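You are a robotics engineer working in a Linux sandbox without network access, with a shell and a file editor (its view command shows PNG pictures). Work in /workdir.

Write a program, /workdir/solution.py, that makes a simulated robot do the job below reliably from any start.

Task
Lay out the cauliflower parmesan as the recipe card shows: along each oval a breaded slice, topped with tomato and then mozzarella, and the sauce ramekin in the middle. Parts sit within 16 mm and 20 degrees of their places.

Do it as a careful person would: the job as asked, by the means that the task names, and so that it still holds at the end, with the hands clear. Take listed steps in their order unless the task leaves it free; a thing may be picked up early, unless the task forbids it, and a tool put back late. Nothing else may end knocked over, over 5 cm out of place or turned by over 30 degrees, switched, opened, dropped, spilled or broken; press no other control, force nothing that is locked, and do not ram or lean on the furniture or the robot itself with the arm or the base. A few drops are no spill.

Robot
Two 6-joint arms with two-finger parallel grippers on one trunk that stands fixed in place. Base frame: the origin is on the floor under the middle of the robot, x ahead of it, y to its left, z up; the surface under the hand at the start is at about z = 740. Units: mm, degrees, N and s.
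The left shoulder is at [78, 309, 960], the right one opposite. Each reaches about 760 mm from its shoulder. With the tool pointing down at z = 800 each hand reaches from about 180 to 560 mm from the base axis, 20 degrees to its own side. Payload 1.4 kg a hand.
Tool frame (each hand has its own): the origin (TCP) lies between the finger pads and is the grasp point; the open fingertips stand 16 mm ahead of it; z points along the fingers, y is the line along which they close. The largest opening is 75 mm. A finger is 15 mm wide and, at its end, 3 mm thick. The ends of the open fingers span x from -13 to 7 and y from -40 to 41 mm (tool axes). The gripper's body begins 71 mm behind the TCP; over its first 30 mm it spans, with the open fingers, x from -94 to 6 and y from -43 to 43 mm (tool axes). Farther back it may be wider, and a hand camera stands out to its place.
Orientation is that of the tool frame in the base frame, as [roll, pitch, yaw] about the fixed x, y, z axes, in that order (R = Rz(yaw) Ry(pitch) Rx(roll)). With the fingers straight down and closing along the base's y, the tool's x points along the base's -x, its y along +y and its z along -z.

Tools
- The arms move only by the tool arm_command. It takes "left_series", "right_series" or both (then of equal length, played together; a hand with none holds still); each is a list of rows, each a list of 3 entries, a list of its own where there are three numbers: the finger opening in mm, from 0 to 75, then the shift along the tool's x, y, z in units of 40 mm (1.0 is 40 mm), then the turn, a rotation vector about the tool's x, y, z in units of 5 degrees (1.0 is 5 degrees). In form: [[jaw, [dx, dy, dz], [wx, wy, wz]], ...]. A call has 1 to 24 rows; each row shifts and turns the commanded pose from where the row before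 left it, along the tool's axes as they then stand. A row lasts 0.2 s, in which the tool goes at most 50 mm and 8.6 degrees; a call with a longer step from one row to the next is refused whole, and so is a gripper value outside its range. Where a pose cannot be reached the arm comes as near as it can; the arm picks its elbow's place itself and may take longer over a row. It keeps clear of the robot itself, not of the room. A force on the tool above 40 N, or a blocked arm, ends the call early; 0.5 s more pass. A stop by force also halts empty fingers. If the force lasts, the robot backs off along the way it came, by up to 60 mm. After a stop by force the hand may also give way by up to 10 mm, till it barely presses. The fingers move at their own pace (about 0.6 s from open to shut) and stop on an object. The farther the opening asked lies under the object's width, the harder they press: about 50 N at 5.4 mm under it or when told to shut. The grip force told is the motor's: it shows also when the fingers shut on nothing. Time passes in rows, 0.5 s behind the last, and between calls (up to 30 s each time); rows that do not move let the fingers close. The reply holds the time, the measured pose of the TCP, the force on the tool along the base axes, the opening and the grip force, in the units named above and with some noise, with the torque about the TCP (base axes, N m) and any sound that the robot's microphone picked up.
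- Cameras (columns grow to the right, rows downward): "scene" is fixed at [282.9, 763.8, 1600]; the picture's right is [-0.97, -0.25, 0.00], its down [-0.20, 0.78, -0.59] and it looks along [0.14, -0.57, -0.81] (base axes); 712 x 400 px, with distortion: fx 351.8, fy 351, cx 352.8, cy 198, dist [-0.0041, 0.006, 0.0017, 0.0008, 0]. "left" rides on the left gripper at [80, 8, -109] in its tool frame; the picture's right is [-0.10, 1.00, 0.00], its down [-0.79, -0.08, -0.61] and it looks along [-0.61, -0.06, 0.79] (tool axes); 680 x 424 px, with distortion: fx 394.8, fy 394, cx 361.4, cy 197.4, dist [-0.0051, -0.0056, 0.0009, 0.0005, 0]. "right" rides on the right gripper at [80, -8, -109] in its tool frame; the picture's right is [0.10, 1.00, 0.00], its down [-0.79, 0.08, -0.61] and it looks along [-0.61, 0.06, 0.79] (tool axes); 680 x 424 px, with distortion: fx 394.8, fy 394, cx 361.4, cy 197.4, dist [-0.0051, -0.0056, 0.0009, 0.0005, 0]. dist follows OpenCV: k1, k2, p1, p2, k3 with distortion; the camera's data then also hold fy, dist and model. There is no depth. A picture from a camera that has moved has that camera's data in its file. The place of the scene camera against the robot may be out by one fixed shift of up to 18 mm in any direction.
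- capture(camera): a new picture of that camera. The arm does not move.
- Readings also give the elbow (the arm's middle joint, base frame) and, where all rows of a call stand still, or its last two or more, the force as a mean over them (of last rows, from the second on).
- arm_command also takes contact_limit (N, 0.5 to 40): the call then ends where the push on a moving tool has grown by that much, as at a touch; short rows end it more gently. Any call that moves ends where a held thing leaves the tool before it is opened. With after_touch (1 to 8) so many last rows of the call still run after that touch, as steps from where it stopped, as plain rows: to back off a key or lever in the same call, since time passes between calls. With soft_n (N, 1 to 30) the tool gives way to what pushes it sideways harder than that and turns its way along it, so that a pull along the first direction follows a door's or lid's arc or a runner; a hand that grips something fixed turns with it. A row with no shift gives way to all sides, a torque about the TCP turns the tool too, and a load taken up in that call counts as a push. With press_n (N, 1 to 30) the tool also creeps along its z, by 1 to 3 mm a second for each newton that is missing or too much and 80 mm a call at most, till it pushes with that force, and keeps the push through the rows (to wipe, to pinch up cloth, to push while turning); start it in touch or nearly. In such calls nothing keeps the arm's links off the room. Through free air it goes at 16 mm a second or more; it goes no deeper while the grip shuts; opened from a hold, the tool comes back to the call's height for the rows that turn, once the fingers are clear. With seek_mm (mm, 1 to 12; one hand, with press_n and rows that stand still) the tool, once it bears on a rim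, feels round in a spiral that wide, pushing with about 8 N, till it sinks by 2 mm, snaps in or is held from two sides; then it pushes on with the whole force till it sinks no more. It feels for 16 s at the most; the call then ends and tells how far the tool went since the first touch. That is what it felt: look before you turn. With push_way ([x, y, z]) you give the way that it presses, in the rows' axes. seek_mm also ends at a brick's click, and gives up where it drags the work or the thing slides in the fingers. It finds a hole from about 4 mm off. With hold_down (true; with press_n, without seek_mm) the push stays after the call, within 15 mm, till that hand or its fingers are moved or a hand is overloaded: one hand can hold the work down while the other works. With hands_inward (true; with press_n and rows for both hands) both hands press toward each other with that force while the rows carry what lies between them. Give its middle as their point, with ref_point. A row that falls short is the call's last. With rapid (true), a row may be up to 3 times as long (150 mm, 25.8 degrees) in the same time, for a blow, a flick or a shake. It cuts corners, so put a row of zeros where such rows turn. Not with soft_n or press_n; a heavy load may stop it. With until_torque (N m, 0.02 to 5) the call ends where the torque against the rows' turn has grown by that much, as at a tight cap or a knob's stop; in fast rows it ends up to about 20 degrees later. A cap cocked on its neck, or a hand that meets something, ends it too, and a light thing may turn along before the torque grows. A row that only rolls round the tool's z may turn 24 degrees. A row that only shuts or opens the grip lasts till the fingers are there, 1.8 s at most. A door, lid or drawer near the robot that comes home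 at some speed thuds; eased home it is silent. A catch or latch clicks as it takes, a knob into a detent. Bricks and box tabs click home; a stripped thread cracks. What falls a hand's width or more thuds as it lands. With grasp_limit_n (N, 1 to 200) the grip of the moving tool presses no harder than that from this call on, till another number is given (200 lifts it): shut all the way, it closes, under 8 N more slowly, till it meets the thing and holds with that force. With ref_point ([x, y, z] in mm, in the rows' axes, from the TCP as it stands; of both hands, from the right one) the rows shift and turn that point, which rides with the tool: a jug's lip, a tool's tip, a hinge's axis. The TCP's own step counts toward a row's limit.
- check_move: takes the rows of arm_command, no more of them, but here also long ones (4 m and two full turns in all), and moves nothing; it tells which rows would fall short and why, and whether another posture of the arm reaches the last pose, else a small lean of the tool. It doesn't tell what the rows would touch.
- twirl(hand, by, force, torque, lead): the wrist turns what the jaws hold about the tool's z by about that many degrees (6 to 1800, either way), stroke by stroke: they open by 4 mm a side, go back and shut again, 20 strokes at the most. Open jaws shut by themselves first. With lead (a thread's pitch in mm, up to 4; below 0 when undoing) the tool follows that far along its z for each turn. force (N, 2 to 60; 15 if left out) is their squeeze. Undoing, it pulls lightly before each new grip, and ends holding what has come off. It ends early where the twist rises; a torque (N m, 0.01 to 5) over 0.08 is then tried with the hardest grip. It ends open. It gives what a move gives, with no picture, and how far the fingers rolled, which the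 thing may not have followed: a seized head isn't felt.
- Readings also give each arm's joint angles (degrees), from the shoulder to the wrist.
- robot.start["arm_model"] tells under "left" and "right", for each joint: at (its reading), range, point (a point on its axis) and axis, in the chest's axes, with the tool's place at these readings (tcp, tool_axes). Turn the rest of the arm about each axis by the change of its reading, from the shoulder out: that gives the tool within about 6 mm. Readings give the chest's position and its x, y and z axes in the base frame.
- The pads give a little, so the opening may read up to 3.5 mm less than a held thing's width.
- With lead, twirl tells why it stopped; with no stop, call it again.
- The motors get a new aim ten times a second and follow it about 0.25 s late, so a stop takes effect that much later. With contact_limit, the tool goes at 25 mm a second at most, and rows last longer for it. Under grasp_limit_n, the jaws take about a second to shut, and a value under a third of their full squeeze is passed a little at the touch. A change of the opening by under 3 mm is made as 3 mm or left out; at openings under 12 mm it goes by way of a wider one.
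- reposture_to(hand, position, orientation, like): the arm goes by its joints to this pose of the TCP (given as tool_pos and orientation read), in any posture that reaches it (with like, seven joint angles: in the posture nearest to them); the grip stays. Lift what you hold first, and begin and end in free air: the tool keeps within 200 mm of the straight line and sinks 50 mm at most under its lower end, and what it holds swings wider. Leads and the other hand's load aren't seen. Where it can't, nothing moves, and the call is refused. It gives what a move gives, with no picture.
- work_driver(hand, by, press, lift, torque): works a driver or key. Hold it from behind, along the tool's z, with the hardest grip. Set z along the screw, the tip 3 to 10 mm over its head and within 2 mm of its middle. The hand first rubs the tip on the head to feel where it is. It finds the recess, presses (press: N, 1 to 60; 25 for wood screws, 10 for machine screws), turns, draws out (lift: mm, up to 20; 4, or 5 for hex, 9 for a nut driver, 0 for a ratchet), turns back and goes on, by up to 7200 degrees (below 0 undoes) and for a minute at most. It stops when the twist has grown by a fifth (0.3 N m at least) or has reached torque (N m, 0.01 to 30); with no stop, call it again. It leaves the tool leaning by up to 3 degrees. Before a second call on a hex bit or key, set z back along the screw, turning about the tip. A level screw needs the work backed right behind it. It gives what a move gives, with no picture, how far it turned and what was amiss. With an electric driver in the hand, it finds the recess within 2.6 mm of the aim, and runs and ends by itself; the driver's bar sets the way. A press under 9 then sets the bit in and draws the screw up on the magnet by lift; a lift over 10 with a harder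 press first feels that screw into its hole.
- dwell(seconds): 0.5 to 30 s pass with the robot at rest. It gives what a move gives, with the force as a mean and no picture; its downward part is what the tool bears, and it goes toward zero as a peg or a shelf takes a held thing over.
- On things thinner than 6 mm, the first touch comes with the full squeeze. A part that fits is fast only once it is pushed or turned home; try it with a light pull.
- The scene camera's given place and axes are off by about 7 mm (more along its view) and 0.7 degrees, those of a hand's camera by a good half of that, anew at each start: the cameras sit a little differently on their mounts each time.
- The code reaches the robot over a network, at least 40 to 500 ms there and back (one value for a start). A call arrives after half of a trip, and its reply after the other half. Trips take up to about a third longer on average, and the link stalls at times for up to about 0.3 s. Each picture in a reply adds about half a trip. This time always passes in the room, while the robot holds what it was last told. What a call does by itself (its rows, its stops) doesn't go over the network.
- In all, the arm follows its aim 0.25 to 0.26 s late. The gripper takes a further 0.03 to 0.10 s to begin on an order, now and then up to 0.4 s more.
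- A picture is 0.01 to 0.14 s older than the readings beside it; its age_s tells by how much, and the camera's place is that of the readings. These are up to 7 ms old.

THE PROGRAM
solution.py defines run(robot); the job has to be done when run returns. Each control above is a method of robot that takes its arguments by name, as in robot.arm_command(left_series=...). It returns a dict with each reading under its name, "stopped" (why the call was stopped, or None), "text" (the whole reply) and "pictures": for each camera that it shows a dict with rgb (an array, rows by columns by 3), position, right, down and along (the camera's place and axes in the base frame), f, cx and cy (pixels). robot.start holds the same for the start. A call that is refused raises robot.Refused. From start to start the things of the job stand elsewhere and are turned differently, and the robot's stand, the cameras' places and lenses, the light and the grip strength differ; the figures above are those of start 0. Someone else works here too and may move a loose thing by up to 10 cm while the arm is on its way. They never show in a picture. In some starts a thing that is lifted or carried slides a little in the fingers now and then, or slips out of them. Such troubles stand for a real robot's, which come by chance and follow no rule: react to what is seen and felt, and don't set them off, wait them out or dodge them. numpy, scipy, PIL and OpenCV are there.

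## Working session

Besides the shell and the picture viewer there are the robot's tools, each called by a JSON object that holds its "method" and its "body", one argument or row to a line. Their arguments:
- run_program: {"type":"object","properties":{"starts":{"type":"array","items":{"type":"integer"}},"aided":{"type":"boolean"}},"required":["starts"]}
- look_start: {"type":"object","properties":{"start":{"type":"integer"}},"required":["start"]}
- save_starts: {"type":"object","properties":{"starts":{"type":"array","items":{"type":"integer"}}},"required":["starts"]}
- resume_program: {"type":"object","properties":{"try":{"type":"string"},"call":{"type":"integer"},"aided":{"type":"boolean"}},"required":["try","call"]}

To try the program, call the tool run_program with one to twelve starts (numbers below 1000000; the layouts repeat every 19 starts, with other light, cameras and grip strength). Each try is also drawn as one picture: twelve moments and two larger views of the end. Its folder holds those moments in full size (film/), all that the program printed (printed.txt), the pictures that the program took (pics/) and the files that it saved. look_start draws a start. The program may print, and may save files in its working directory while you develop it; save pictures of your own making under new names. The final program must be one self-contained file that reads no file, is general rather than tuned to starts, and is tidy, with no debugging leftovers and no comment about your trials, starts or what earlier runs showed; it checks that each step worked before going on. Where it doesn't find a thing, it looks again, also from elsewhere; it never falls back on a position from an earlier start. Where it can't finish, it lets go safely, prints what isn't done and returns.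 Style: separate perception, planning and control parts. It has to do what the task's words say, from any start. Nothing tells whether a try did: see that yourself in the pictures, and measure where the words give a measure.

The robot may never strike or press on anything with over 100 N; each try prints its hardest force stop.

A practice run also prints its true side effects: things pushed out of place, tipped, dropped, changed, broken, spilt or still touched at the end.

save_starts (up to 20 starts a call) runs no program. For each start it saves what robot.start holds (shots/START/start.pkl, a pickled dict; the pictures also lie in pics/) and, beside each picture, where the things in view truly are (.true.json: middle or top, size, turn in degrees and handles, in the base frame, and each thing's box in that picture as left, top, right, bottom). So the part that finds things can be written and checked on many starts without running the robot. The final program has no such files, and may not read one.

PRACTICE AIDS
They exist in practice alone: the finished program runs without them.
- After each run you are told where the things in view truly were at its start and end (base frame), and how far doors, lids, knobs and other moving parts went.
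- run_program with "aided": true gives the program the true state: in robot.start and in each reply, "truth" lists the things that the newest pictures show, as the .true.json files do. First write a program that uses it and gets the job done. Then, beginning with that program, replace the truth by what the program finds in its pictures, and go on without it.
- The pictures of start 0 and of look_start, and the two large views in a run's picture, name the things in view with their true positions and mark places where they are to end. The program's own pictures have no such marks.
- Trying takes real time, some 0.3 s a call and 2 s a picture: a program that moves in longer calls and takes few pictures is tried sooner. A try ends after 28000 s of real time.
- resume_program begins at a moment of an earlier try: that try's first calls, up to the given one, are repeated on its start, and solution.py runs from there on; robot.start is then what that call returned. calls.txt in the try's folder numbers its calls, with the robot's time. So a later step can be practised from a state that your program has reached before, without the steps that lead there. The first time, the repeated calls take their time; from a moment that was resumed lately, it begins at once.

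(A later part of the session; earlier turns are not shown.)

```bash
cd /workdir && cat src/p6_plan.py
```

```text
# ======================================================================================
# Planning
# ======================================================================================

TRAVEL_Z = 820.0        # of the TCP: the fingertips pass over a finished stack
LEANS = np.arange(-20.0, 51.0, 5.0)
PAD = np.array([-0.5, 0.0, 10.5])       # the middle of where the fingers press, in the tool frame
ALLOWED_SHIFT, ALLOWED_TURN = 16.0, 20.0
RELAY_COST = 4.0

# A finger's corners as (x, thickness, z) in the tool frame.
FINGER_CORNERS = np.array([(6.5, 3, 16), (-5.5, 3, 16), (-13, 4.5, 6), (6.5, 6, -5), (-23, 6, -5), (6.5, 10, -20),
                           (-38, 10, -20), (6.5, 17, -35), (-60, 17, -35), (6.5, 25, -50), (-94, 10, -45)])


def opening_for(kind):
    return min(kind.width + 19.0, 75.0)


def hand_shape(opening):
    """Points on the fingers, the gripper's body and the camera, in the tool frame."""
    fingers = [on_finger(FINGER_CORNERS, opening, sign) for sign in (1, -1)]
    body = list(itertools.product((-94, 6), (-43, 43), (-71, -100)))
    camera = list(itertools.product((66, 96), (-22, 0, 22), (-124, -96)))
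    return np.vstack(fingers + [body, camera])


def travel_height(kind=None):
    return TRAVEL_Z + (kind.tip_height if kind else 0.0)


def gently(steps):
    """Shares of a way, from 0 to 1, that begin and end slowly and grow by 1 / `steps` at the most."""
    return (1 - np.cos(np.linspace(0, np.pi, int(1.5 * steps) + 3))) / 2


def sweep(start, goal, side, step):
    """Poses from one to another; the wrist goes straight, or in a bow that keeps the hand off the robot."""
    ends = np.array([start, goal])
    wrists = ends[:, :3] - frame(ends)[1] @ WRIST_TO_TCP
    rolls = wrap(ends[:, 3] - bearing(wrists - arm_base(side)))
    shares = gently(max(np.linalg.norm(wrists[1] - wrists[0]) / step, abs(rolls[1] - rolls[0]) / 6,
                        abs(goal[4] - start[4]) / 4))
    lean = start[4] + shares * (goal[4] - start[4])
    for bow in np.arange(0.0, 161.0, 20.0):
        wrist = wrists[0] + np.outer(shares, wrists[1] - wrists[0]) + np.outer(np.sin(np.pi * shares), [bow, 0, 0])
        yaw = rolls[0] + shares * (rolls[1] - rolls[0]) + bearing(wrist - arm_base(side))
        poses = hand_pose(wrist + hand_axes(yaw, lean) @ WRIST_TO_TCP, yaw, lean)
        room = body_room(carried(hand_shape(75.0), poses)).min(-1)
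        if room.min() > min(room[0], room[-1], 40) - 6:
            break
    return poses


def parking_pose(side):
    return np.array([170.0, 560.0, 950.0, 68.0, 0.0] if side > 0 else [260.0, -470.0, 950.0, -40.0, 0.0])


def viewpoint(world, arm, xy, z, worth, heights, tried=(), like=None):
    """The pose from which the arm's camera best shows the points, each weighed by its worth.

    It differs from the poses `tried` and resembles the pose `like`. A hand that holds
    something keeps its lean.
    """
    count, side = 6000, arm.model.side
    draw = np.random.default_rng(len(tried))
    points = at_height(xy, z)
    aim = points[draw.choice(len(points), count, p=worth / worth.sum())]
    yaw = bearing(aim - arm_base(side)) + draw.uniform(-110, 110, count)
    lean = np.full(count, arm.pose[4]) if arm.held else draw.uniform(-5, 35, count)
    axes, mount = hand_axes(yaw, lean), arm.model.mount()
    pixel = draw.uniform((-0.5, -0.35, 1), (0.5, 0.05, 1), (count, 3))
    ray, to_camera = apply(axes, pixel @ mount[1].T), axes @ mount[0]
    height = draw.uniform(*heights, count) + to_camera[:, 2] - z
    poses = hand_pose(aim + ray * (height / ray[:, 2])[:, None] - to_camera, yaw, lean)

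    poses = poses[joint_room(inverse(*frame(poses), side)) > 8]
    hand = carried(hand_shape(75.0), poses)
    apart = np.min([np.linalg.norm(hand[..., :2] - part[:2], axis=-1)
                    for part in (arm_base(-side), parking_pose(-side))], (0, 2))
    poses = poses[(world.leeway(hand).min(1) > 0) & (body_room(hand).min(1) > 20) & (apart > 200)]
    if not len(poses):
        return None
    pixels = arm.lens.project(from_hand(points, poses), *mount)
    in_sight = sample(arm.lens.hidden(mount, arm.opening, arm.load), pixels) < 0.5
    in_sight &= (np.abs(pixels / arm.lens.shape[::-1] - 0.5) < 0.47).all(-1)
    merit = (in_sight * plainness(points - carried(mount[0][None], poses))) @ worth / worth.sum()
    if merit.max() == 0:
        return None
    merit /= merit.max()

    def unlikeness(pose):
        offset = poses - pose
        offset[:, 3] = wrap(offset[:, 3])
        return np.linalg.norm(offset / [300, 300, 300, 70, 35], axis=1)

    if len(tried):
        merit *= 0.4 + np.minimum(np.min([unlikeness(pose) for pose in tried], 0), 1)
    if like is not None:
        merit -= 0.12 * unlikeness(like)
    return poses[merit.argmax()]


@dataclass
class Transfer:
    """One hand takes a part at the pose `pick` and sets it on `place` at the pose `put`."""
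    hand: str
    part: Thing
    place: Thing
    pick: np.ndarray
    put: np.ndarray
    cost: float


def shortfall(value, wanted, unit):
    return (np.maximum(wanted - value, 0) / unit) ** 2


class Grips:
    """How well a hand can hold a part at each of several places.

    `costs` and `poses` are indexed by place, by the way round that a slice lies in
    the hand, and by lean. A part stays level as long as the last two don't change.
    """

    def __init__(self, world, hand, part, places):
        kind, side = part.kind, SIDES[hand]
        self.hand, self.places = hand, places
        foot = np.array([at_height(place.xy, place.z) for place in places])[:, None, None, None]
        turns = np.arange(0.0, 360.0, 10.0)[None] if kind.round else np.array([[0.0], [180.0]])
        yaw = np.array([place.yaw for place in places])[:, None, None, None] + turns[..., None]
        yaw, lean = np.broadcast_arrays(yaw, LEANS)
        axes = hand_axes(yaw, lean)
        to_tips = np.minimum(axes @ FINGER_CORNERS[0], axes @ FINGER_CORNERS[1]) * [0, 0, 1] + axes @ PAD * [1, 1, 0]
        poses = hand_pose(foot + [0, 0, kind.tip_height] - to_tips, yaw, lean)

        over = at_least(poses, travel_height(kind))
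        low, high = inverse(poses[..., :3], axes, side), inverse(over[..., :3], axes, side)
        high[..., ELBOW] = low[..., ELBOW]
        room = np.minimum(joint_room(low), joint_room(high))
        fits = room > 3
        shape = hand_shape(opening_for(kind))
        hand_points = carried(shape, poses[fits])
        level = np.broadcast_to(foot[..., 2], fits.shape)[fits][:, None]
        clearance = world.clearance(hand_points, level, part).min(-1)
        leeway = world.leeway(hand_points).min(-1)
        off_body = np.minimum(body_room(hand_points), body_room(carried(shape, over[fits]))).min(-1)
        roll = wrap(yaw - bearing(foot - arm_base(side)))[fits]
        costs = np.full(fits.shape, np.inf)
        costs[fits] = (shortfall(room[fits], 14, 7) + shortfall(clearance, 9, 3) + shortfall(off_body, 10, 5)
                       + np.maximum(-leeway, 0) / 10 + ((lean[fits] - 5) / 28) ** 2 + (roll / 180) ** 2)
        costs[fits] += np.where((clearance < -2) | (off_body < -6), np.inf, 0)
        best = costs.argmin(2)[:, :, None]
        self.costs = np.take_along_axis(costs, best, 2)[:, :, 0]
        self.poses = np.take_along_axis(poses, best[..., None], 2)[:, :, 0]

    def costs_from(self, index):
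        """The cost of a transfer between one place and each of the others."""
        return (self.costs[index] + self.costs).min((1, 2))

    def transfer(self, goal):
        """From the first place, where the part lies, to another."""
        costs = self.costs[0] + self.costs[goal]
        best = np.unravel_index(costs.argmin(), costs.shape)
        return Transfer(self.hand, self.places[0], self.places[goal],
                        self.poses[0][best], self.poses[goal][best], costs[best])


def direct_transfer(world, part, place, hands=SIDES):
    return min((Grips(world, hand, part, [part, place]).transfer(1) for hand in hands), key=lambda way: way.cost)


def spare_places(world, part, keep_off):
    """Free places on the pans where a part can be set down for a while."""
    xy = np.vstack([pan.area(14.0 if part.kind.round else 22.0) for pan in world.pans])
    places = []
    for yaw in [0.0] if part.kind.round else np.arange(0.0, 360.0, 15.0):
        outlines = xy[:, None] + turned(part.kind.outline[::2], yaw)
        free = world.clearance(at_height(outlines, FLOOR_Z), FLOOR_Z, part).min(1) > 9
        free &= (world.ground(outlines) == FLOOR_Z).all(1)
        for place in keep_off:
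            free &= place.gap(outlines).min(1) > 14
        places += [Thing(part.kind, point, yaw) for point in xy[free]]
    return places


def route(world, part, place):
    """The first transfer on the best way to a place: straight there, or by a spare place."""
    direct = direct_transfer(world, part, place)
    if direct.cost < RELAY_COST:
        return direct
    spares = spare_places(world, part, [])
    grips = [Grips(world, hand, part, [part, place] + spares) for hand in SIDES]
    onward = np.min([own.costs_from(1) for own in grips], 0)
    costs = np.array([own.costs_from(0) + onward for own in grips])[:, 2:] + RELAY_COST
    if costs.min(initial=np.inf) >= direct.cost:
        return direct
    hand, index = np.unravel_index(costs.argmin(), costs.shape)
    return replace(grips[hand].transfer(index + 2), cost=costs.min())


def put_aside(world, thing, place):
    """A transfer that takes a thing out of the way of a place."""
    spares = spare_places(world, thing, [place, thing])
    grips = [Grips(world, hand, thing, [thing] + spares) for hand in SIDES]
    costs = np.array([own.costs_from(0) + [thing.distance(other) / 100 for other in own.places] for own in grips])
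    costs[:, 0] = np.inf
    hand, index = np.unravel_index(costs.argmin(), costs.shape)
    return replace(grips[hand].transfer(index), cost=costs.min())


def places_for(world, kind):
    """Where the card shows the parts of a kind; all slices point the same way."""
    sheet = world.sheet
    if kind is RAMEKIN:
        return [Thing(kind, sheet.xy)]
    z = FLOOR_Z + sum(layer.height for layer in LAYERS[:LAYERS.index(kind)])
    return [Thing(kind, xy, sheet.yaw, z) for xy in sheet.place(OVAL_CENTRES)]


def misplacement(part, place):
    """How far a part is off a place, as a share of what the task allows."""
    spin = 0.0 if part.kind.round else abs(wrap(part.yaw - place.yaw, 180))
    return max(part.distance(place) / ALLOWED_SHIFT, spin / ALLOWED_TURN, abs(part.z - place.z) / 5)


def sits(world, part, place):
    """Whether it may stay. A part that is easily corrected is held to a closer measure."""
    return misplacement(part, place) < (0.85 if world.above(part) or part.tries > 2 else 0.5)


def open_work(world, kind):
    """The parts of a kind that are not on a place, and the places that have no part."""
    parts, places = world.of_kind(kind), places_for(world, kind)
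    return ([part for part in parts if not any(sits(world, part, place) for place in places)],
            [place for place in places if not any(sits(world, part, place) for part in parts)])


def transfer_toward(world, part, place):
    """The next transfer that brings a part nearer to its place, or frees the one or the other."""
    in_the_way = world.above(part) + [thing for thing in world.things if thing is not part
                                      and thing.top > place.z + 5 and thing.gap(place.outline).min() < 0]
    if in_the_way:
        thing = max(in_the_way, key=lambda thing: thing.top)
        while world.above(thing):
            thing = world.above(thing)[0]
        return put_aside(world, thing, place)
    other_way_round = replace(place, yaw=place.yaw + 180)
    if part.distance(place) < 30 and abs(wrap(part.yaw - other_way_round.yaw)) < 45 and part.tries:
        place, other_way_round = other_way_round, place
    transfer = route(world, part, place)
    if transfer.cost > 4 * RELAY_COST and not part.kind.round:
        transfer = min(transfer, route(world, part, other_way_round), key=lambda way: way.cost)
    return transfer


def next_transfer(world):
    """What to do next, in the card's order; None when all is in place."""
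    for kind in RECIPE:
        parts, places = open_work(world, kind)
        if not places:
            continue
        if not parts:
            raise Surprise(f"a {kind.name} is missing")
        costs = np.array([np.min([Grips(world, hand, part, [part] + places).costs_from(0)[1:] for hand in SIDES], 0)
                          for part in parts])
        distances = np.array([[part.distance(place) for place in places] for part in parts])
        costs = np.minimum(costs, 2 * RELAY_COST) + (distances / 400) ** 2 - 20 * (distances < 40)
        costs -= 10 * (world.sheet.depth(np.array([part.xy for part in parts])) > 0)[:, None]
        for row, column in sorted(zip(*linear_sum_assignment(costs)), key=lambda pair: costs[pair]):
            transfer = transfer_toward(world, parts[row], places[column])
            if np.isfinite(transfer.cost):
                return transfer
        raise Failure(f"no hand can bring a {kind.name} to its place")
    return None
```

```bash
cd /workdir && cat src/p8_job.py
```

```text
# ======================================================================================
# The job
# ======================================================================================

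TABLE = np.array([440.0, 160.0]) + grid(240, 600, 40)       # what the hands can reach, and a little more
HIGH, MIDDLING, LOW = (960, 1080), (850, 1000), (825, 870)  # heights of the TCP for looking


class Scout:
    """Looks about with the hand cameras and keeps the world up to date."""

    def __init__(self, arms, world):
        self.arms, self.world = arms, world

    def use(self, hand):
        """An arm, with the other one out of its way."""
        for arm in self.arms.values():
            if arm.hand != hand:
                arm.park()
        return self.arms[hand]

    def views(self, arm, xy, z, heights, count, worth=None, like=None, until=np.inf):
        """Yield views of some points, each from another side, till all are seen as well as `until`."""
        worth = np.ones(len(xy)) if worth is None else worth
        tried, seen, holding = [], np.zeros(len(xy)), arm.held is not None
        while len(tried) < count and seen.min() < until:
            wanted = worth * (np.maximum(1 - seen / until, 0) + 0.01)
            pose = viewpoint(self.world, arm, xy, z, wanted, heights, tried, like)
            if pose is None:
                return
            tried.append(pose)
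            try:
                self.use(arm.hand).travel(pose)
            except Surprise as surprise:
                if holding:
                    raise
                print(f"Trying another viewpoint: {surprise}.")
                continue
            view = arm.view()
            seen += view.shows(at_height(xy, z))
            yield view

    def side_of(self, arm, xy):
        """The points that this arm is to look at."""
        return xy[(xy[:, 1] - 20) * arm.model.side >= -40]

    def calibrate(self):
        calibration = Calibration(arm.model for arm in self.arms.values())
        for arm in self.arms.values():
            views = []
            for _ in range(3):
                views += self.first_sighting(arm, calibration)
                if calibration.count(arm.model):
                    views += self.more_sightings(arm, calibration)
                if calibration.count(arm.model) >= 6:
                    break
            else:
                raise Failure(f"the {arm.hand} camera does not find the baking sheet")
            fingers = locate_fingers(views)
            if fingers is not None:
                calibration.add_fingers(arm.model, fingers)
        self.world.sheet = calibration.sheet
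        views = self.look_over(TABLE, HIGH)
        self.find_missing(views, TABLE)
        self.find_trays(views)
        tomatoes = self.world.of_kind(TOMATO)
        if tomatoes:
            xy = np.vstack([tomato.outline[::10] for tomato in tomatoes])
            arm = min(self.arms.values(), key=lambda arm: abs(xy[:, 1].mean() - 300 * arm.model.side))
            close = list(self.views(arm, xy, FLOOR_Z, (830, 960), 7))
            around = np.vstack([tomato.xy + grid(24, 24, 4) for tomato in tomatoes])
            tracks = find_tracks(close, TOMATO, around, FLOOR_Z, spread=14)
            calibration.add_landmarks([track for track in tracks if len(track) > 2])
            self.world.sheet = calibration.sheet
            views += close
        for view in views:
            view.refresh()
        self.take_stock(views, TABLE)

    def first_sighting(self, arm, calibration):
        """Search for the sheet, first where it is known or likely to be."""
        sheet, views = calibration.sheet, []
        likely = TABLE[np.linalg.norm(TABLE - (sheet.xy if sheet else TABLE.mean(0)), axis=1) < 170]
        for view in itertools.chain(self.views(arm, likely, FLOOR_Z, HIGH, 3),
                                    self.views(arm, self.side_of(arm, TABLE), FLOOR_Z, HIGH, 6, until=1.0)):
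            views.append(view)
            shown = TABLE[view.shows(at_height(TABLE, FLOOR_Z)) > 0].mean(0)
            yaws = (sheet.yaw if sheet else -45) + np.arange(-90, 90, 4.0)
            sighting = best_sighting(view, sheet_guesses(view, shown, 240, yaws), UNCALIBRATED, least=90)
            if sighting:
                calibration.add(sighting)
                break
        return views

    def more_sightings(self, arm, calibration):
        views = []
        for view in self.views(arm, calibration.sheet.place(PATTERN[::5]), FLOOR_Z, MIDDLING, 9):
            views.append(view)
            sheet = calibration.sheet
            sighting = best_sighting(view, [sheet], UNCALIBRATED) or best_sighting(
                view, sheet_guesses(view, sheet.xy, 120, sheet.yaw + np.arange(-44, 45, 4.0)), UNCALIBRATED, least=90)
            if sighting:
                calibration.add(sighting)
        return views

    def look_over(self, area, heights):
        """Views that together show all of an area well."""
        views = []
        for arm in sorted(self.arms.values(), key=lambda arm: -abs(arm.pose[1] - parking_pose(arm.model.side)[1])):
            own = self.side_of(arm, area)
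            if len(own):
                views += self.views(arm, own, FLOOR_Z, heights, 3 + len(own) // 40, until=1.3)
        return views

    def find_trays(self, views):
        world, trays = self.world, []
        for kinds in ((SLICE, RAW_SLICE, RAMEKIN), (TOMATO, MOZZARELLA)):
            xy = [thing.xy for thing in world.of_kind(*kinds) if world.sheet.depth(thing.xy) < 0]
            tray = find_tray(views, np.mean(xy, 0), 40) if xy else None
            trays += [tray] if tray else []
        world.trays = trays

    def find_missing(self, views, area):
        """Search the views for the things that are not known, on the ground and on top of others."""
        world = self.world
        places = np.unique(np.round((area[:, None] + grid(20, 20, 4)).reshape(-1, 2) / 4), axis=0) * 4
        for kinds in ((RAMEKIN,), (SLICE, RAW_SLICE), (TOMATO,), (MOZZARELLA,)):
            kind, missing = kinds[0], sum(kind.count for kind in kinds) - len(world.of_kind(*kinds))
            if missing <= 0:
                continue
            found = find(views, kind, places, FLOOR_Z, witnesses=2)
            for support in world.things:
                if not world.above(support):
                    found += find(views, kind, support.xy + grid(44, 44, 4), support.top, witnesses=2)
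            for thing in sorted(found, key=lambda thing: -thing.score):
                if thing.z == FLOOR_Z and len(world.trays) == 2:
                    thing.z = float(world.ground(thing.xy))
                if missing and all(thing.distance(other) > 30 for other in world.of_kind(*kinds, RAMEKIN)):
                    world.things.append(thing)
                    missing -= 1
        slices = world.of_kind(SLICE, RAW_SLICE)
        for thing in slices:
            paler = thing.redness < np.median([other.redness for other in slices]) - 0.09
            thing.kind = RAW_SLICE if paler else SLICE

    def take_stock(self, views, area):
        """Check the known things that the views show. The missing ones come first, as they may cover others."""
        world = self.world
        self.find_missing(views, area)
        for thing in sorted(world.things[::-1], key=lambda thing: -thing.z):
            if not world.above(thing) and sum(sight_of(view, thing) > 0.3 for view in views) > 1:
                found = find(views, thing.kind, thing.xy + grid(16, 16, 4), thing.z)
                if found:
                    thing.lies_at(found[0])
                else:
                    world.things.remove(thing)
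        self.find_missing(views, area)

    def follow_sheet(self, view, guess=None):
        """Take the sheet's pose from a view that shows it about where it was, or where it is guessed."""
        world = self.world
        guess = guess or world.sheet
        sighting = best_sighting(view, [guess], CALIBRATED, world.things_after(world.sheet, guess), least=35)
        if sighting:
            world.move(world.sheet, sighting.sheet(guess.yaw))
        return sighting is not None

    def check_sheet(self, views):
        """False if the views should show the sheet, but don't, not even a hand's length away."""
        sheet = self.world.sheet
        pattern = at_height(sheet.place(PATTERN[::5]), FLOOR_Z)
        shown = {view: view.shows(pattern).mean() for view in views}
        views = sorted((view for view in views if shown[view] > 0.3), key=shown.get, reverse=True)
        return (not views or any(self.follow_sheet(view) for view in views)
                or any(self.follow_sheet(view, guess) for view in views
                       for guess in sheet_guesses(view, sheet.xy, 120, sheet.yaw + np.arange(-44, 45, 3.0))))

    def check_trays(self, views):
        for tray in self.world.trays:
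            rim = at_height(tray.place(TRAY.outline), RIM_Z)
            if np.mean(np.max([view.shows(rim) for view in views], 0) > 0.2) > 0.75:
                found = find_tray(views, tray.xy, 20) or find_tray(views, tray.xy, 120)
                if found:
                    tray.xy, tray.yaw = found.xy, found.yaw

    def survey(self, where=None):
        """Look at the table anew: round a place first, then at all of it if something is missing."""
        world = self.world
        areas = [] if where is None else [(TABLE[np.linalg.norm(TABLE - where, axis=1) < 170], MIDDLING)]
        for area, heights in areas + [(TABLE, HIGH)]:
            views = self.look_over(area, heights)
            sheet_found = self.check_sheet(views)
            self.check_trays(views)
            self.take_stock(views, area)
            if sheet_found and all(len(world.of_kind(kind)) >= kind.count for kind in RECIPE):
                break

    def confirm(self, arm, thing, like):
        """Look at a thing from near and correct its pose; a large correction needs a second view.

        The two arms disagree a little about a place, so a tray and its load are shifted along with it.
        """
        world = self.world
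        pan, seen = world.pan_under(thing.xy), False
        for view in self.views(arm, thing.xy + 1.2 * (thing.outline[::3] - thing.xy), thing.top, LOW, 3, like=like):
            if pan is world.sheet:
                self.follow_sheet(view)
            for found in find_in(view, thing.kind, thing.xy + grid(28, 28, 4), thing.z)[:1]:
                as_thought = misplacement(found, thing) < 0.45 and (thing.kind.round or abs(wrap(found.yaw - thing.yaw)) < 90)
                if pan in world.trays and found.distance(thing) < 20:
                    world.move(pan, replace(pan, xy=pan.xy + found.xy - thing.xy))
                thing.lies_at(found)
                if as_thought:
                    return
                seen = True
        if not seen:
            raise Surprise(f"a {thing.kind.name} is not where it was", thing.xy)

    def last_look(self, arm, part):
        """How far a part lies from where it is thought to be, seen from just over it, if that view is steep enough."""
        view = arm.view()
        if plainness(at_height(part.xy, part.top) - view.position) < 0.3:
            return np.zeros(2)
        found = find_in(view, part.kind, part.xy + grid(12, 12, 4), part.z, leniency=0.15)
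        if found and misplacement(found[0], part) < 0.6:
            return found[0].xy - part.xy
        part.doubts += 1
        if found or part.doubts < 2:
            raise Surprise(f"a {part.kind.name} does not lie between the fingers", part.xy)
        return np.zeros(2)

    def confirm_place(self, arm, place, like):
        """Look at a place with the part in the hand; returns the place as it now is."""
        world = self.world
        sheet, support = replace(world.sheet), world.under(place)
        if sheet.depth(place.xy) < 0:
            return place
        xy = np.vstack([(support or place).outline[::3], sheet.place(PATTERN[::10])])
        worth = np.where(np.arange(len(xy)) < len(xy) - len(PATTERN[::10]), 3.0, 1.0)
        low = travel_height(arm.held.kind)
        sheet_seen, support_seen = False, support is None
        for view in self.views(arm, xy, FLOOR_Z, (low, low + 30), 4, worth, like):
            sheet_seen = self.follow_sheet(view) or sheet_seen
            support_seen = support_seen or find_in(view, support.kind, support.xy + grid(4, 4, 4), support.z)
            if sheet_seen and support_seen:
                return replace(place, xy=world.sheet.place(sheet.local(place.xy)),
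                               yaw=place.yaw + world.sheet.yaw - sheet.yaw)
        raise Surprise(f"the place for a {place.kind.name} is not as it was", place.xy)


class Cook:
    """Brings one part after the other to its place."""

    def __init__(self, robot):
        self.world = World()
        left, right = (Arm(robot, hand) for hand in SIDES)
        left.partner, right.partner = right, left
        self.arms = {"left": left, "right": right}
        self.scout = Scout(self.arms, self.world)
        self.way_back = None    # the pose at which the part in the hand was taken

    def work(self):
        self.scout.calibrate()
        inspected, surprises, pending = False, 0, None
        for _ in range(80):
            try:
                if pending:
                    self.let_go()
                    self.scout.survey(pending.where)
                    pending = None
                transfer = next_transfer(self.world)
                if transfer:
                    inspected = False
                    self.carry_out(transfer)
                elif inspected:
                    return
                else:
                    self.scout.survey(self.world.sheet.xy)
                    inspected = True
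            except Surprise as surprise:
                print(f"Looking again: {surprise}.")
                pending, surprises = surprise, surprises + 1
                if surprises > 20:
                    break
        raise Failure("too many tries")

    def carry_out(self, planned):
        world, part = self.world, planned.part
        arm = self.scout.use(planned.hand)
        self.scout.confirm(arm, part, at_least(planned.pick, TRAVEL_Z))
        transfer = direct_transfer(world, part, planned.place, [arm.hand])
        if transfer.cost > planned.cost + RELAY_COST:
            return
        self.way_back = self.pick(arm, part, transfer.pick)
        arm.rise()
        place = self.scout.confirm_place(arm, transfer.place, at_least(transfer.put, TRAVEL_Z))
        put = transfer.put + np.r_[place.xy - transfer.place.xy, self.way_back[2] - transfer.pick[2],
                                   place.yaw - transfer.place.yaw, 0]
        self.put(arm, place, put)
        part.tries += any(misplacement(place, own) < 1 for own in places_for(world, part.kind))
        self.scout.confirm(arm, part, at_least(put, TRAVEL_Z))

    def pick(self, arm, part, pose):
        """Grip a part; returns the pose at which the hand has it."""
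        arm.open(opening_for(part.kind))
        arm.travel(pose)
        hover = np.array([0, 0, part.kind.height + 10])
        arm.line_up(pose[:3] + hover)
        offset = self.scout.last_look(arm, part)
        part.xy, pose = part.xy + offset, pose + np.r_[offset, 0, 0, 0]
        arm.line_up(pose[:3] + hover)
        gap = arm.set_down(pose[:3])
        if np.linalg.norm(gap) > 6:
            raise Surprise(f"the fingers do not get down beside a {part.kind.name}", part.xy)
        arm.grip(part)
        self.world.things.remove(part)
        return pose - [0, 0, gap[2], 0, 0]

    def put(self, arm, place, pose):
        part = arm.held
        arm.travel(pose)
        arm.line_up(pose[:3] + [0, 0, 16])
        arm.set_down(pose[:3] - [0, 0, 0.5])
        part.lies_at(place)
        self.world.things.append(part)
        arm.open(opening_for(part.kind))
        arm.rise()

    def let_go(self):
        """Empty the hands and lift them; a part that is still held goes back where it was taken."""
        for arm in self.arms.values():
            if arm.held:
                self.put(arm, arm.held, self.way_back)
            elif arm.jaw < opening_for(MOZZARELLA):
                arm.open(75.0)
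            arm.rise()

    def finish(self):
        """Take the hands clear and tell what is left undone."""
        for _ in range(3):
            try:
                self.let_go()
                for arm in self.arms.values():
                    arm.park()
                break
            except Surprise as surprise:
                print(f"The hands are not clear yet: {surprise}.")
        undone = [f"{len(places)} x {kind.name}" for kind in RECIPE
                  for places in [open_work(self.world, kind)[1] if self.world.sheet else range(kind.count)] if places]
        print("Not in place: " + ", ".join(undone) + "." if undone else "All parts are in place.")


def run(robot):
    cook = Cook(robot)
    try:
        cook.work()
    except (Failure, Surprise, robot.Refused) as trouble:
        print(f"Stopping: {trouble}.")
    cook.finish()
```

```bash
cd /workdir && cat src/p7_control.py src/p2_kin.py
```

```text
# ======================================================================================
# Control
# ======================================================================================

class Arm:
    """Moves one hand to true poses.

    Friction holds a joint until its command leads it by a degree or two, so each command
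    is led by that much in the way the joint is to turn. The leads are refined on the go.
    The elbow is the jerkiest joint; it rests while the hand is near the things.
    """

    # One row for turning backward, one for forward. The last two tables count for each unit of lever.
    LEADS = np.array([[-0.42, -0.6, -1.15, -1.3, -1.0, -0.72], [0.42, 0.5, 1.15, 1.1, 1.0, 0.95]])
    LEADS_BY_REACH = np.array([[0, -1.4, 0, 0, 0, 0], [0, 0.65, 0, 0, 0, 0]])
    LEADS_BY_LOAD = np.array([[0, -0.42, -0.1, 0, 0, 0], [0, -0.1, -0.2, 0, 0, 0]])

    def __init__(self, robot, hand):
        self.robot, self.hand, self.partner = robot, hand, None
        self.model, self.lens = ArmModel(hand, robot.start), Lens(robot.start["pictures"][hand])
        self.learnt, self.jaw = np.zeros((2, 6)), 75.0
        self.held, self.load = None, None
        self.halt(robot.start)

    def _read(self, reply):
        self.angles = reply[self.hand + "_joint angles"]
        base, shoulder, _, elbow, pitch, swing, roll = self.angles
        side = self.model.side
        self.joints = np.array([-side * base, shoulder, elbow, pitch, side * (swing - 90), side * roll])
        self.opening, self.squeeze = reply[self.hand + "_grip_width"], reply[self.hand + "_finger_force"]

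    def halt(self, reply):
        """After a stop of either arm, the command is about where the arm stands."""
        self._read(reply)
        self.command, self.rows_played = self.joints, np.inf

    def _tell_command(self):
        """Rows only tell steps, whose sum drifts; this tells the command itself."""
        point, axes = forward(self.command, self.model.side)
        self.rows_played = 0
        try:
            self._read(self.robot.reposture_to(
                hand=self.hand, position=point.tolist(), like=list(self.angles),
                orientation=Rotation.from_matrix(axes).as_euler("xyz", degrees=True).tolist()))
        except self.robot.Refused as refusal:
            print(f"The {self.hand} arm goes on from where it stands: {refusal}")

    def _leads(self, joints):
        heft = self.held.kind.heft if self.held else 0.0
        return self.LEADS + self.learnt + levers(joints)[0] * (self.LEADS_BY_REACH + heft * self.LEADS_BY_LOAD)

    def _led(self, command, goal, step):
        """The command that brings the joints to a goal by this step; a joint with no step keeps its command."""
        backward, onward = self._leads(goal)
        return np.where(step == 0, command, goal + np.where(step > 0, onward, backward))

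    @property
    def drive(self):
        backward, onward = self._leads(self.joints)
        return np.clip(2 * (self.command - self.joints - backward) / (onward - backward) - 1, -1, 1)

    @property
    def pose(self):
        return nearest_pose(*self.model.tool(self.joints, self.drive))

    def holds(self, doubt=False):
        """Whether the part is in the hand. The force on a soft one is too small to be sure of, so it is looked at."""
        if self.held is None:
            return False
        kind = self.held.kind
        if doubt or self.squeeze < 0.8:
            if kind.squash:
                return shows_tomato_held(self.view())
            self._read(self.robot.dwell(seconds=1.5))
        return self.opening > 0.6 * kind.width and self.squeeze > 0.6

    def _rows(self, start, goal):
        """The rows that take the command from one set of joint angles to another."""
        (point, axes), (next_point, next_axes) = (forward(joints, self.model.side) for joints in (start, goal))
        shift, spin = axes.T @ (next_point - point), to_vector(axes.T @ next_axes)
        if np.linalg.norm(shift) > 48 or np.linalg.norm(spin) > 8.3:
            return self._rows(start, (start + goal) / 2) + self._rows((start + goal) / 2, goal)
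        return [[self.jaw, (shift / 40).tolist(), (spin / 5).tolist()]]

    def _play(self, rows, command, rest=2, **options):
        """Play rows that end at `command`, and some that rest; False if they were cut short and may be tried again."""
        rows, done = rows + [[self.jaw, [0, 0, 0], [0, 0, 0]]] * rest, True
        self.command, self.rows_played = command, self.rows_played + len(rows)
        while rows and done:
            reply = self.robot.arm_command(**{self.hand + "_series": rows[:24]}, **options)
            self._read(reply)
            rows, stopped = rows[24:], reply["stopped"]
            done = not stopped and not any("out of reach" in key for key in reply)
        if not done:
            self.halt(reply)
            if stopped:
                self.partner.halt(reply)
            else:
                self._tell_command()
        if stopped and "left the tool" not in stopped:
            raise Surprise(f"the {self.hand} arm was stopped: {stopped}", self.pose[:2])
        if self.held and not self.holds(doubt=bool(stopped)):
            slipped, self.held, self.load = self.held, None, None
            raise Surprise(f"a {slipped.kind.name} slipped out", self.pose[:2])
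        return done

    def _follow(self, goals, learn):
        """Pass through these joint angles and come to rest at the last."""
        rows, joints, command, run = [], self.joints, self.command, np.zeros(6)
        elbow_rests = (goals[:, ELBOW] == joints[ELBOW]).all()
        for goal in np.clip(goals, JOINT_LOW, JOINT_HIGH):
            step = np.where(np.abs(goal - joints) > 0.08, goal - joints, 0.0)
            led = self._led(command, goal, step)
            if elbow_rests:
                led[ELBOW] = joints[ELBOW] + self._leads(goal)[:, ELBOW].mean()
            rows += self._rows(command, led)
            joints, command, run = joints + step, led, np.where(step * run < 0, 0, run) + step
        done = self._play(rows, command)
        if done and learn:
            miss = np.where(np.abs(run) > 1.5, np.clip(joints - self.joints, -0.5, 0.5), 0)
            self.learnt = np.clip(self.learnt + 0.25 * miss * [run < 0, run > 0], -0.6, 0.6)
        return done

    def shift(self, point, step):
        """Go straight to a point near by."""
        for _ in range(3):
            way = point - self.pose[:3]
            goals = [self.model.shifted(self.joints, share * way) for share in gently(np.linalg.norm(way) / step)[1:]]
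            if self._follow(np.array(goals), learn=way[2] > 0):
                return

    def nudge(self, gap):
        """Close a small gap; a joint that is already led the right way just gets the step added."""
        step = self.model.shifted(self.joints, gap) - self.joints
        step[np.abs(step) < 0.08] = 0
        command = np.where(np.sign(step) * self.drive > 0.6, self.command + step,
                           self._led(self.command, self.joints + step, step))
        command = np.clip(command, JOINT_LOW - 1.5, JOINT_HIGH + 1.5)
        self._play(self._rows(self.command, command), command)

    def rise(self):
        safe = travel_height(self.held and self.held.kind)
        if self.pose[2] < safe - 8:
            self.shift(at_least(self.pose, safe)[:3], 10.0)

    def travel(self, pose):
        """Go to a pose in free air. For a lower pose, go over it, with the elbow as it is to be down there."""
        self.rise()
        if self.rows_played > 120 and not self.held:
            self._tell_command()
        over = at_least(pose, travel_height(self.held and self.held.kind))
        end = self.model.shifted(self.model.joints_for(*frame(pose)), over[:3] - pose[:3])
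        for _ in range(3):
            poses = sweep(self.pose, over, self.model.side, 20.0 if self.held else 30.0)
            goals = self.model.joints_for(*frame(poses))
            goals += np.linspace(self.joints - goals[0], end - goals[-1], len(goals))
            if self._follow(goals[1:], learn=True):
                return
        raise Surprise(f"the {self.hand} hand cannot reach its goal", pose[:2])

    def line_up(self, point):
        """Come down to a point in free air, closely on the plumb line."""
        if self.pose[2] > point[2] + 8:
            self.shift(point, 10.0)
        for _ in range(3):
            gap = point - self.pose[:3]
            if np.linalg.norm(gap[:2]) < 2.5:
                break
            self.nudge(np.r_[gap[:2], max(gap[2] - 3, 0)])

    def set_down(self, point):
        """Come down the last bit, where the hand may touch; returns the gap that is left."""
        self.shift(point, 4.0)
        for _ in range(2):
            gap = point - self.pose[:3]
            if gap[2] < -8 or (gap[2] > -1.5 and np.linalg.norm(gap[:2]) < 3.5):
                break
            self.nudge(np.clip(gap, -4, [4, 4, 0]))
        return point - self.pose[:3]

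    def open(self, opening):
        self.held, self.load = None, None
        for _ in range(3):
            if opening != self.jaw or self.opening < opening - 5:
                self.jaw = opening
                self._play([], self.command)

    def grip(self, part):
        """A firm part is gripped by force. A soft one is gripped by width: the force limit acts too late for it."""
        kind = part.kind
        if kind.squash:
            for self.jaw in (kind.width - kind.squash + np.array([9.0, 5.0, 0.0])).tolist():
                self._play([], self.command, grasp_limit_n=200)
            # A stop may have left the fingers' aim where they stand; this is too near to both aims to move them.
            self.jaw = (self.jaw + min(self.opening, self.jaw + 2)) / 2
            self._play([], self.command)
        else:
            self.jaw = 0.0
            self._play([], self.command, rest=3, grasp_limit_n=kind.grip_force)
        self.held = part
        middle = at_height(part.xy, part.z + kind.height / 2)
        self.load = from_hand(middle + 1.15 * (part.body - middle), self.pose)
        if not self.holds():
            self.held, self.load = None, None
            raise Surprise(f"the fingers did not close on a {kind.name}", part.xy)

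    def view(self):
        picture = self.robot.capture(camera=self.hand)["pictures"][self.hand]
        return View(picture, self.model, self.drive, self.opening, self.load)

    def park(self):
        pose = parking_pose(self.model.side)
        if np.linalg.norm(self.pose[:3] - pose[:3]) > 40:
            self.travel(pose)

# ======================================================================================
# Kinematics
# ======================================================================================
# Joint angles are kept in one convention for both arms: base turn, shoulder, elbow,
# wrist pitch, wrist swing, roll. All functions here work on stacks of poses.

SIDES = {"left": 1, "right": -1}
POINTING_DOWN = np.diag([-1.0, 1.0, -1.0])
SHOULDER_OUT, UPPER_ARM, FOREARM, WRIST_DROP = 20.0, 264.0, (245.0, 60.0), 74.0
WRIST_TO_TCP = np.array([44.0, 0.0, 166.3])
ELBOW = 2
JOINT_LOW = np.array([-100.0, -80.0, 26.0, -86.0, -86.0, -116.0])
JOINT_HIGH = np.array([100.0, 116.0, 173.0, 86.0, 86.0, 116.0])


def turn(axis, degrees):
    """Rotation matrices about base axis 0, 1 or 2."""
    angle = np.radians(degrees)
    i, j = (axis + 1) % 3, (axis + 2) % 3
    matrix = np.zeros(np.shape(angle) + (3, 3))
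    matrix[..., axis, axis] = 1
    matrix[..., i, i] = matrix[..., j, j] = np.cos(angle)
    matrix[..., j, i] = np.sin(angle)
    matrix[..., i, j] = -np.sin(angle)
    return matrix


def from_vector(degrees):
    return Rotation.from_rotvec(np.radians(degrees)).as_matrix()


def to_vector(matrix):
    return np.degrees(Rotation.from_matrix(matrix).as_rotvec())


def transposed(matrix):
    return np.swapaxes(matrix, -1, -2)


def apply(matrix, vector):
    return np.einsum("...ij,...j->...i", matrix, vector)


def wrap(degrees, period=360.0):
    return (degrees + period / 2) % period - period / 2


def heading(degrees):
    """Level unit vectors."""
    return turn(2, degrees)[..., :2, 0]


def turned(xy, degrees):
    return xy @ turn(2, degrees)[:2, :2].T


def at_height(xy, z):
    xy = np.asarray(xy, float)
    return np.concatenate([xy, np.broadcast_to(z, xy.shape[:-1])[..., None]], -1)


def bearing(xy):
    return np.degrees(np.arctan2(xy[..., 1], xy[..., 0]))


def thing_axes(yaw, slope):
    return from_vector(np.degrees(at_height(turned(np.asarray(slope), -90), 0.0))) @ turn(2, yaw)


def hand_axes(yaw, lean):
    """Tool axes with a level closing line and the fingers leaning toward the heading `yaw`."""
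    return turn(2, yaw) @ turn(1, -np.asarray(lean, float)) @ POINTING_DOWN


def hand_pose(point, yaw, lean):
    """A pose of the hand is x, y and z of the TCP, yaw and lean."""
    return np.stack(np.broadcast_arrays(*np.moveaxis(point, -1, 0), yaw, lean), -1)


def frame(pose):
    return pose[..., :3], hand_axes(pose[..., 3], pose[..., 4])


def nearest_pose(point, axes):
    yaw = bearing(axes[:2, 1]) - 90
    return hand_pose(point, yaw, np.degrees(np.arctan2(axes[:2, 2] @ heading(yaw), -axes[2, 2])))


def at_least(pose, z):
    return np.maximum(pose, [-np.inf, -np.inf, z, -np.inf, -np.inf])


def carried(points, pose):
    """Where points of the tool frame are at these poses."""
    point, axes = frame(pose)
    return point[..., None, :] + points @ transposed(axes)


def from_hand(points, pose):
    """Where points lie in the tool frame at these poses."""
    point, axes = frame(pose)
    return (points - point[..., None, :]) @ axes


def arm_base(side):
    return np.array([60.0, 300.0 * side, 960.0])


def forward(joints, side):
    q = np.moveaxis(joints, -1, 0)
    axes = turn(2, q[0])
    point = arm_base(side) + axes @ [SHOULDER_OUT, 0, 0]
    for angle, link in ((q[1], [0, 0, UPPER_ARM]), (q[2] - 90, [FOREARM[0], 0, FOREARM[1]]),
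                        (q[3] - 90, [0, 0, -WRIST_DROP])):
        axes = axes @ turn(1, angle)
        point = point + axes @ link
    axes = axes @ turn(0, q[4]) @ turn(2, q[5]) @ POINTING_DOWN
    return point + axes @ WRIST_TO_TCP, axes


def inverse(point, axes, side):
    """Joint angles of a tool pose; where it is too far, those of the stretched arm."""
    wrist = point - axes @ WRIST_TO_TCP - arm_base(side)
    base = bearing(wrist)
    rest = turn(2, -base) @ axes @ POINTING_DOWN
    pitch = np.arctan2(rest[..., 0, 2], rest[..., 2, 2])
    out = np.hypot(wrist[..., 0], wrist[..., 1]) - SHOULDER_OUT + WRIST_DROP * np.sin(pitch)
    up = wrist[..., 2] + WRIST_DROP * np.cos(pitch)
    forearm = np.hypot(*FOREARM)
    cosine = (out ** 2 + up ** 2 - UPPER_ARM ** 2 - forearm ** 2) / (2 * UPPER_ARM * forearm)
    bend = np.arccos(np.clip(cosine, -1, 1))
    shoulder = np.arctan2(out, up) - np.arctan2(forearm * np.sin(bend), UPPER_ARM + forearm * np.cos(bend))
    elbow = bend + np.arctan2(FOREARM[1], FOREARM[0])
    others = [shoulder, elbow, pitch + np.pi - shoulder - elbow,
              np.arcsin(np.clip(-rest[..., 1, 2], -1, 1)), np.arctan2(rest[..., 1, 0], rest[..., 1, 1])]
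    return np.stack([base] + [np.degrees(angle) for angle in others], -1)


def joint_room(joints):
    """Degrees left to the nearest joint limit; below zero where out of reach."""
    return np.minimum(joints - JOINT_LOW, JOINT_HIGH - joints).min(-1)


def body_room(points):
    """How far points are from the robot's mast, its shoulder plate and the posts that the arms stand on."""
    x, y, z = points[..., 0], np.abs(points[..., 1]), points[..., 2]
    mast = np.hypot(x, y) - 110
    plate = np.max([x - 195, y - 470, z - 878, 815 - z], 0)
    post = np.maximum(np.hypot(x - 60, y - 300) - 98, z - 1050)
    return np.min([mast, plate, post], 0)


def levers(joints):
    """How strongly a weight in the hand bears on shoulder, elbow, wrist pitch and wrist swing."""
    q = np.moveaxis(np.radians(joints), -1, 0)
    forearm = np.sin(q[1] + q[2] - 0.24)
    return np.stack([np.sin(q[1]) + 0.6 * forearm, forearm, 0.6 * np.sin(q[1] + q[2] + q[3]), -0.4 * np.sin(q[4])], -1)


def read_pose(reply, hand):
    axes = Rotation.from_euler("xyz", reply[hand + "_orientation"], degrees=True).as_matrix()
    return np.array(reply[hand + "_tool_pos"], float), axes


def read_camera(picture):
    axes = np.column_stack([picture["right"], picture["down"], picture["along"]])
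    return np.array(picture["position"], float), Rotation.from_matrix(axes).as_matrix()


class ArmModel:
    """Where the tool and its camera truly are, given the motors' angles.

    The errors are six joint offsets, the shift and turn of the camera on its mount, how
    much four joints yield to the weight of the hand, and how the arm's base is pitched.
    """

    USUAL = np.array([0.0] * 12 + [0.38, 0.19, 1.8, 0.8, -0.75])
    SPREAD = np.array([1, 0.6, 0.6, 2, 2, 2.5, 4, 4, 4, 0.35, 0.35, 0.35, 0.2, 0.2, 0.3, 0.2, 0.15])
    BACKLASH = np.array([0.16, 0.06, 0.0, 0.08, 0.13, 0.1])

    def __init__(self, hand, start):
        self.hand, self.side = hand, SIDES[hand]
        self.errors = self.USUAL.copy()
        tool, tool_axes = read_pose(start, hand)
        camera, camera_axes = read_camera(start["pictures"][hand])
        self.given_mount = tool_axes.T @ (camera - tool), tool_axes.T @ camera_axes

    def mount(self, errors=None):
        """The camera's place and axes in the tool frame."""
        errors = self.errors if errors is None else errors
        return self.given_mount[0] + errors[6:9], from_vector(errors[9:12]) @ self.given_mount[1]

    def joints_at(self, picture):
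        camera, camera_axes = read_camera(picture)
        axes = camera_axes @ self.given_mount[1].T
        return inverse(camera - axes @ self.given_mount[0], axes, self.side)

    @staticmethod
    def _deviation(joints, errors):
        deviation = np.zeros_like(joints) + errors[:6]
        deviation[..., 1:5] += levers(joints) * errors[12:16]
        return deviation

    def _pitched(self, point, axes, degrees):
        base, pitch = arm_base(self.side), turn(1, degrees)
        return base + (point - base) @ pitch.T, pitch @ axes

    def tool(self, joints, drive=0.0, errors=None):
        """`drive` is the way, from -1 to 1, in which each joint has last been turned."""
        errors = self.errors if errors is None else errors
        point, axes = forward(joints + self._deviation(joints, errors) - self.BACKLASH * drive, self.side)
        return self._pitched(point, axes, errors[16])

    def camera(self, joints, drive=0.0, errors=None):
        point, axes = self.tool(joints, drive, errors)
        shift, mount_axes = self.mount(errors)
        return point + axes @ shift, axes @ mount_axes

    def joints_for(self, point, axes):
        """The motors' angles that truly bring the tool to this pose."""
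        true = inverse(*self._pitched(point, axes, -self.errors[16]), self.side)
        return true - self._deviation(true - self.errors[:6], self.errors)

    def shifted(self, joints, way):
        """The motors' angles that shift the TCP a short way; only base, shoulder and wrist pitch turn."""
        free, goal = np.eye(6)[[0, 1, 3]], self.tool(joints)[0] + way
        for _ in range(4):
            here = self.tool(joints)[0]
            slopes = self.tool(joints + free)[0] - here
            joints = joints + np.linalg.solve(slopes @ slopes.T + 0.1 * np.eye(3), slopes @ (goal - here)) @ free
        return joints
```

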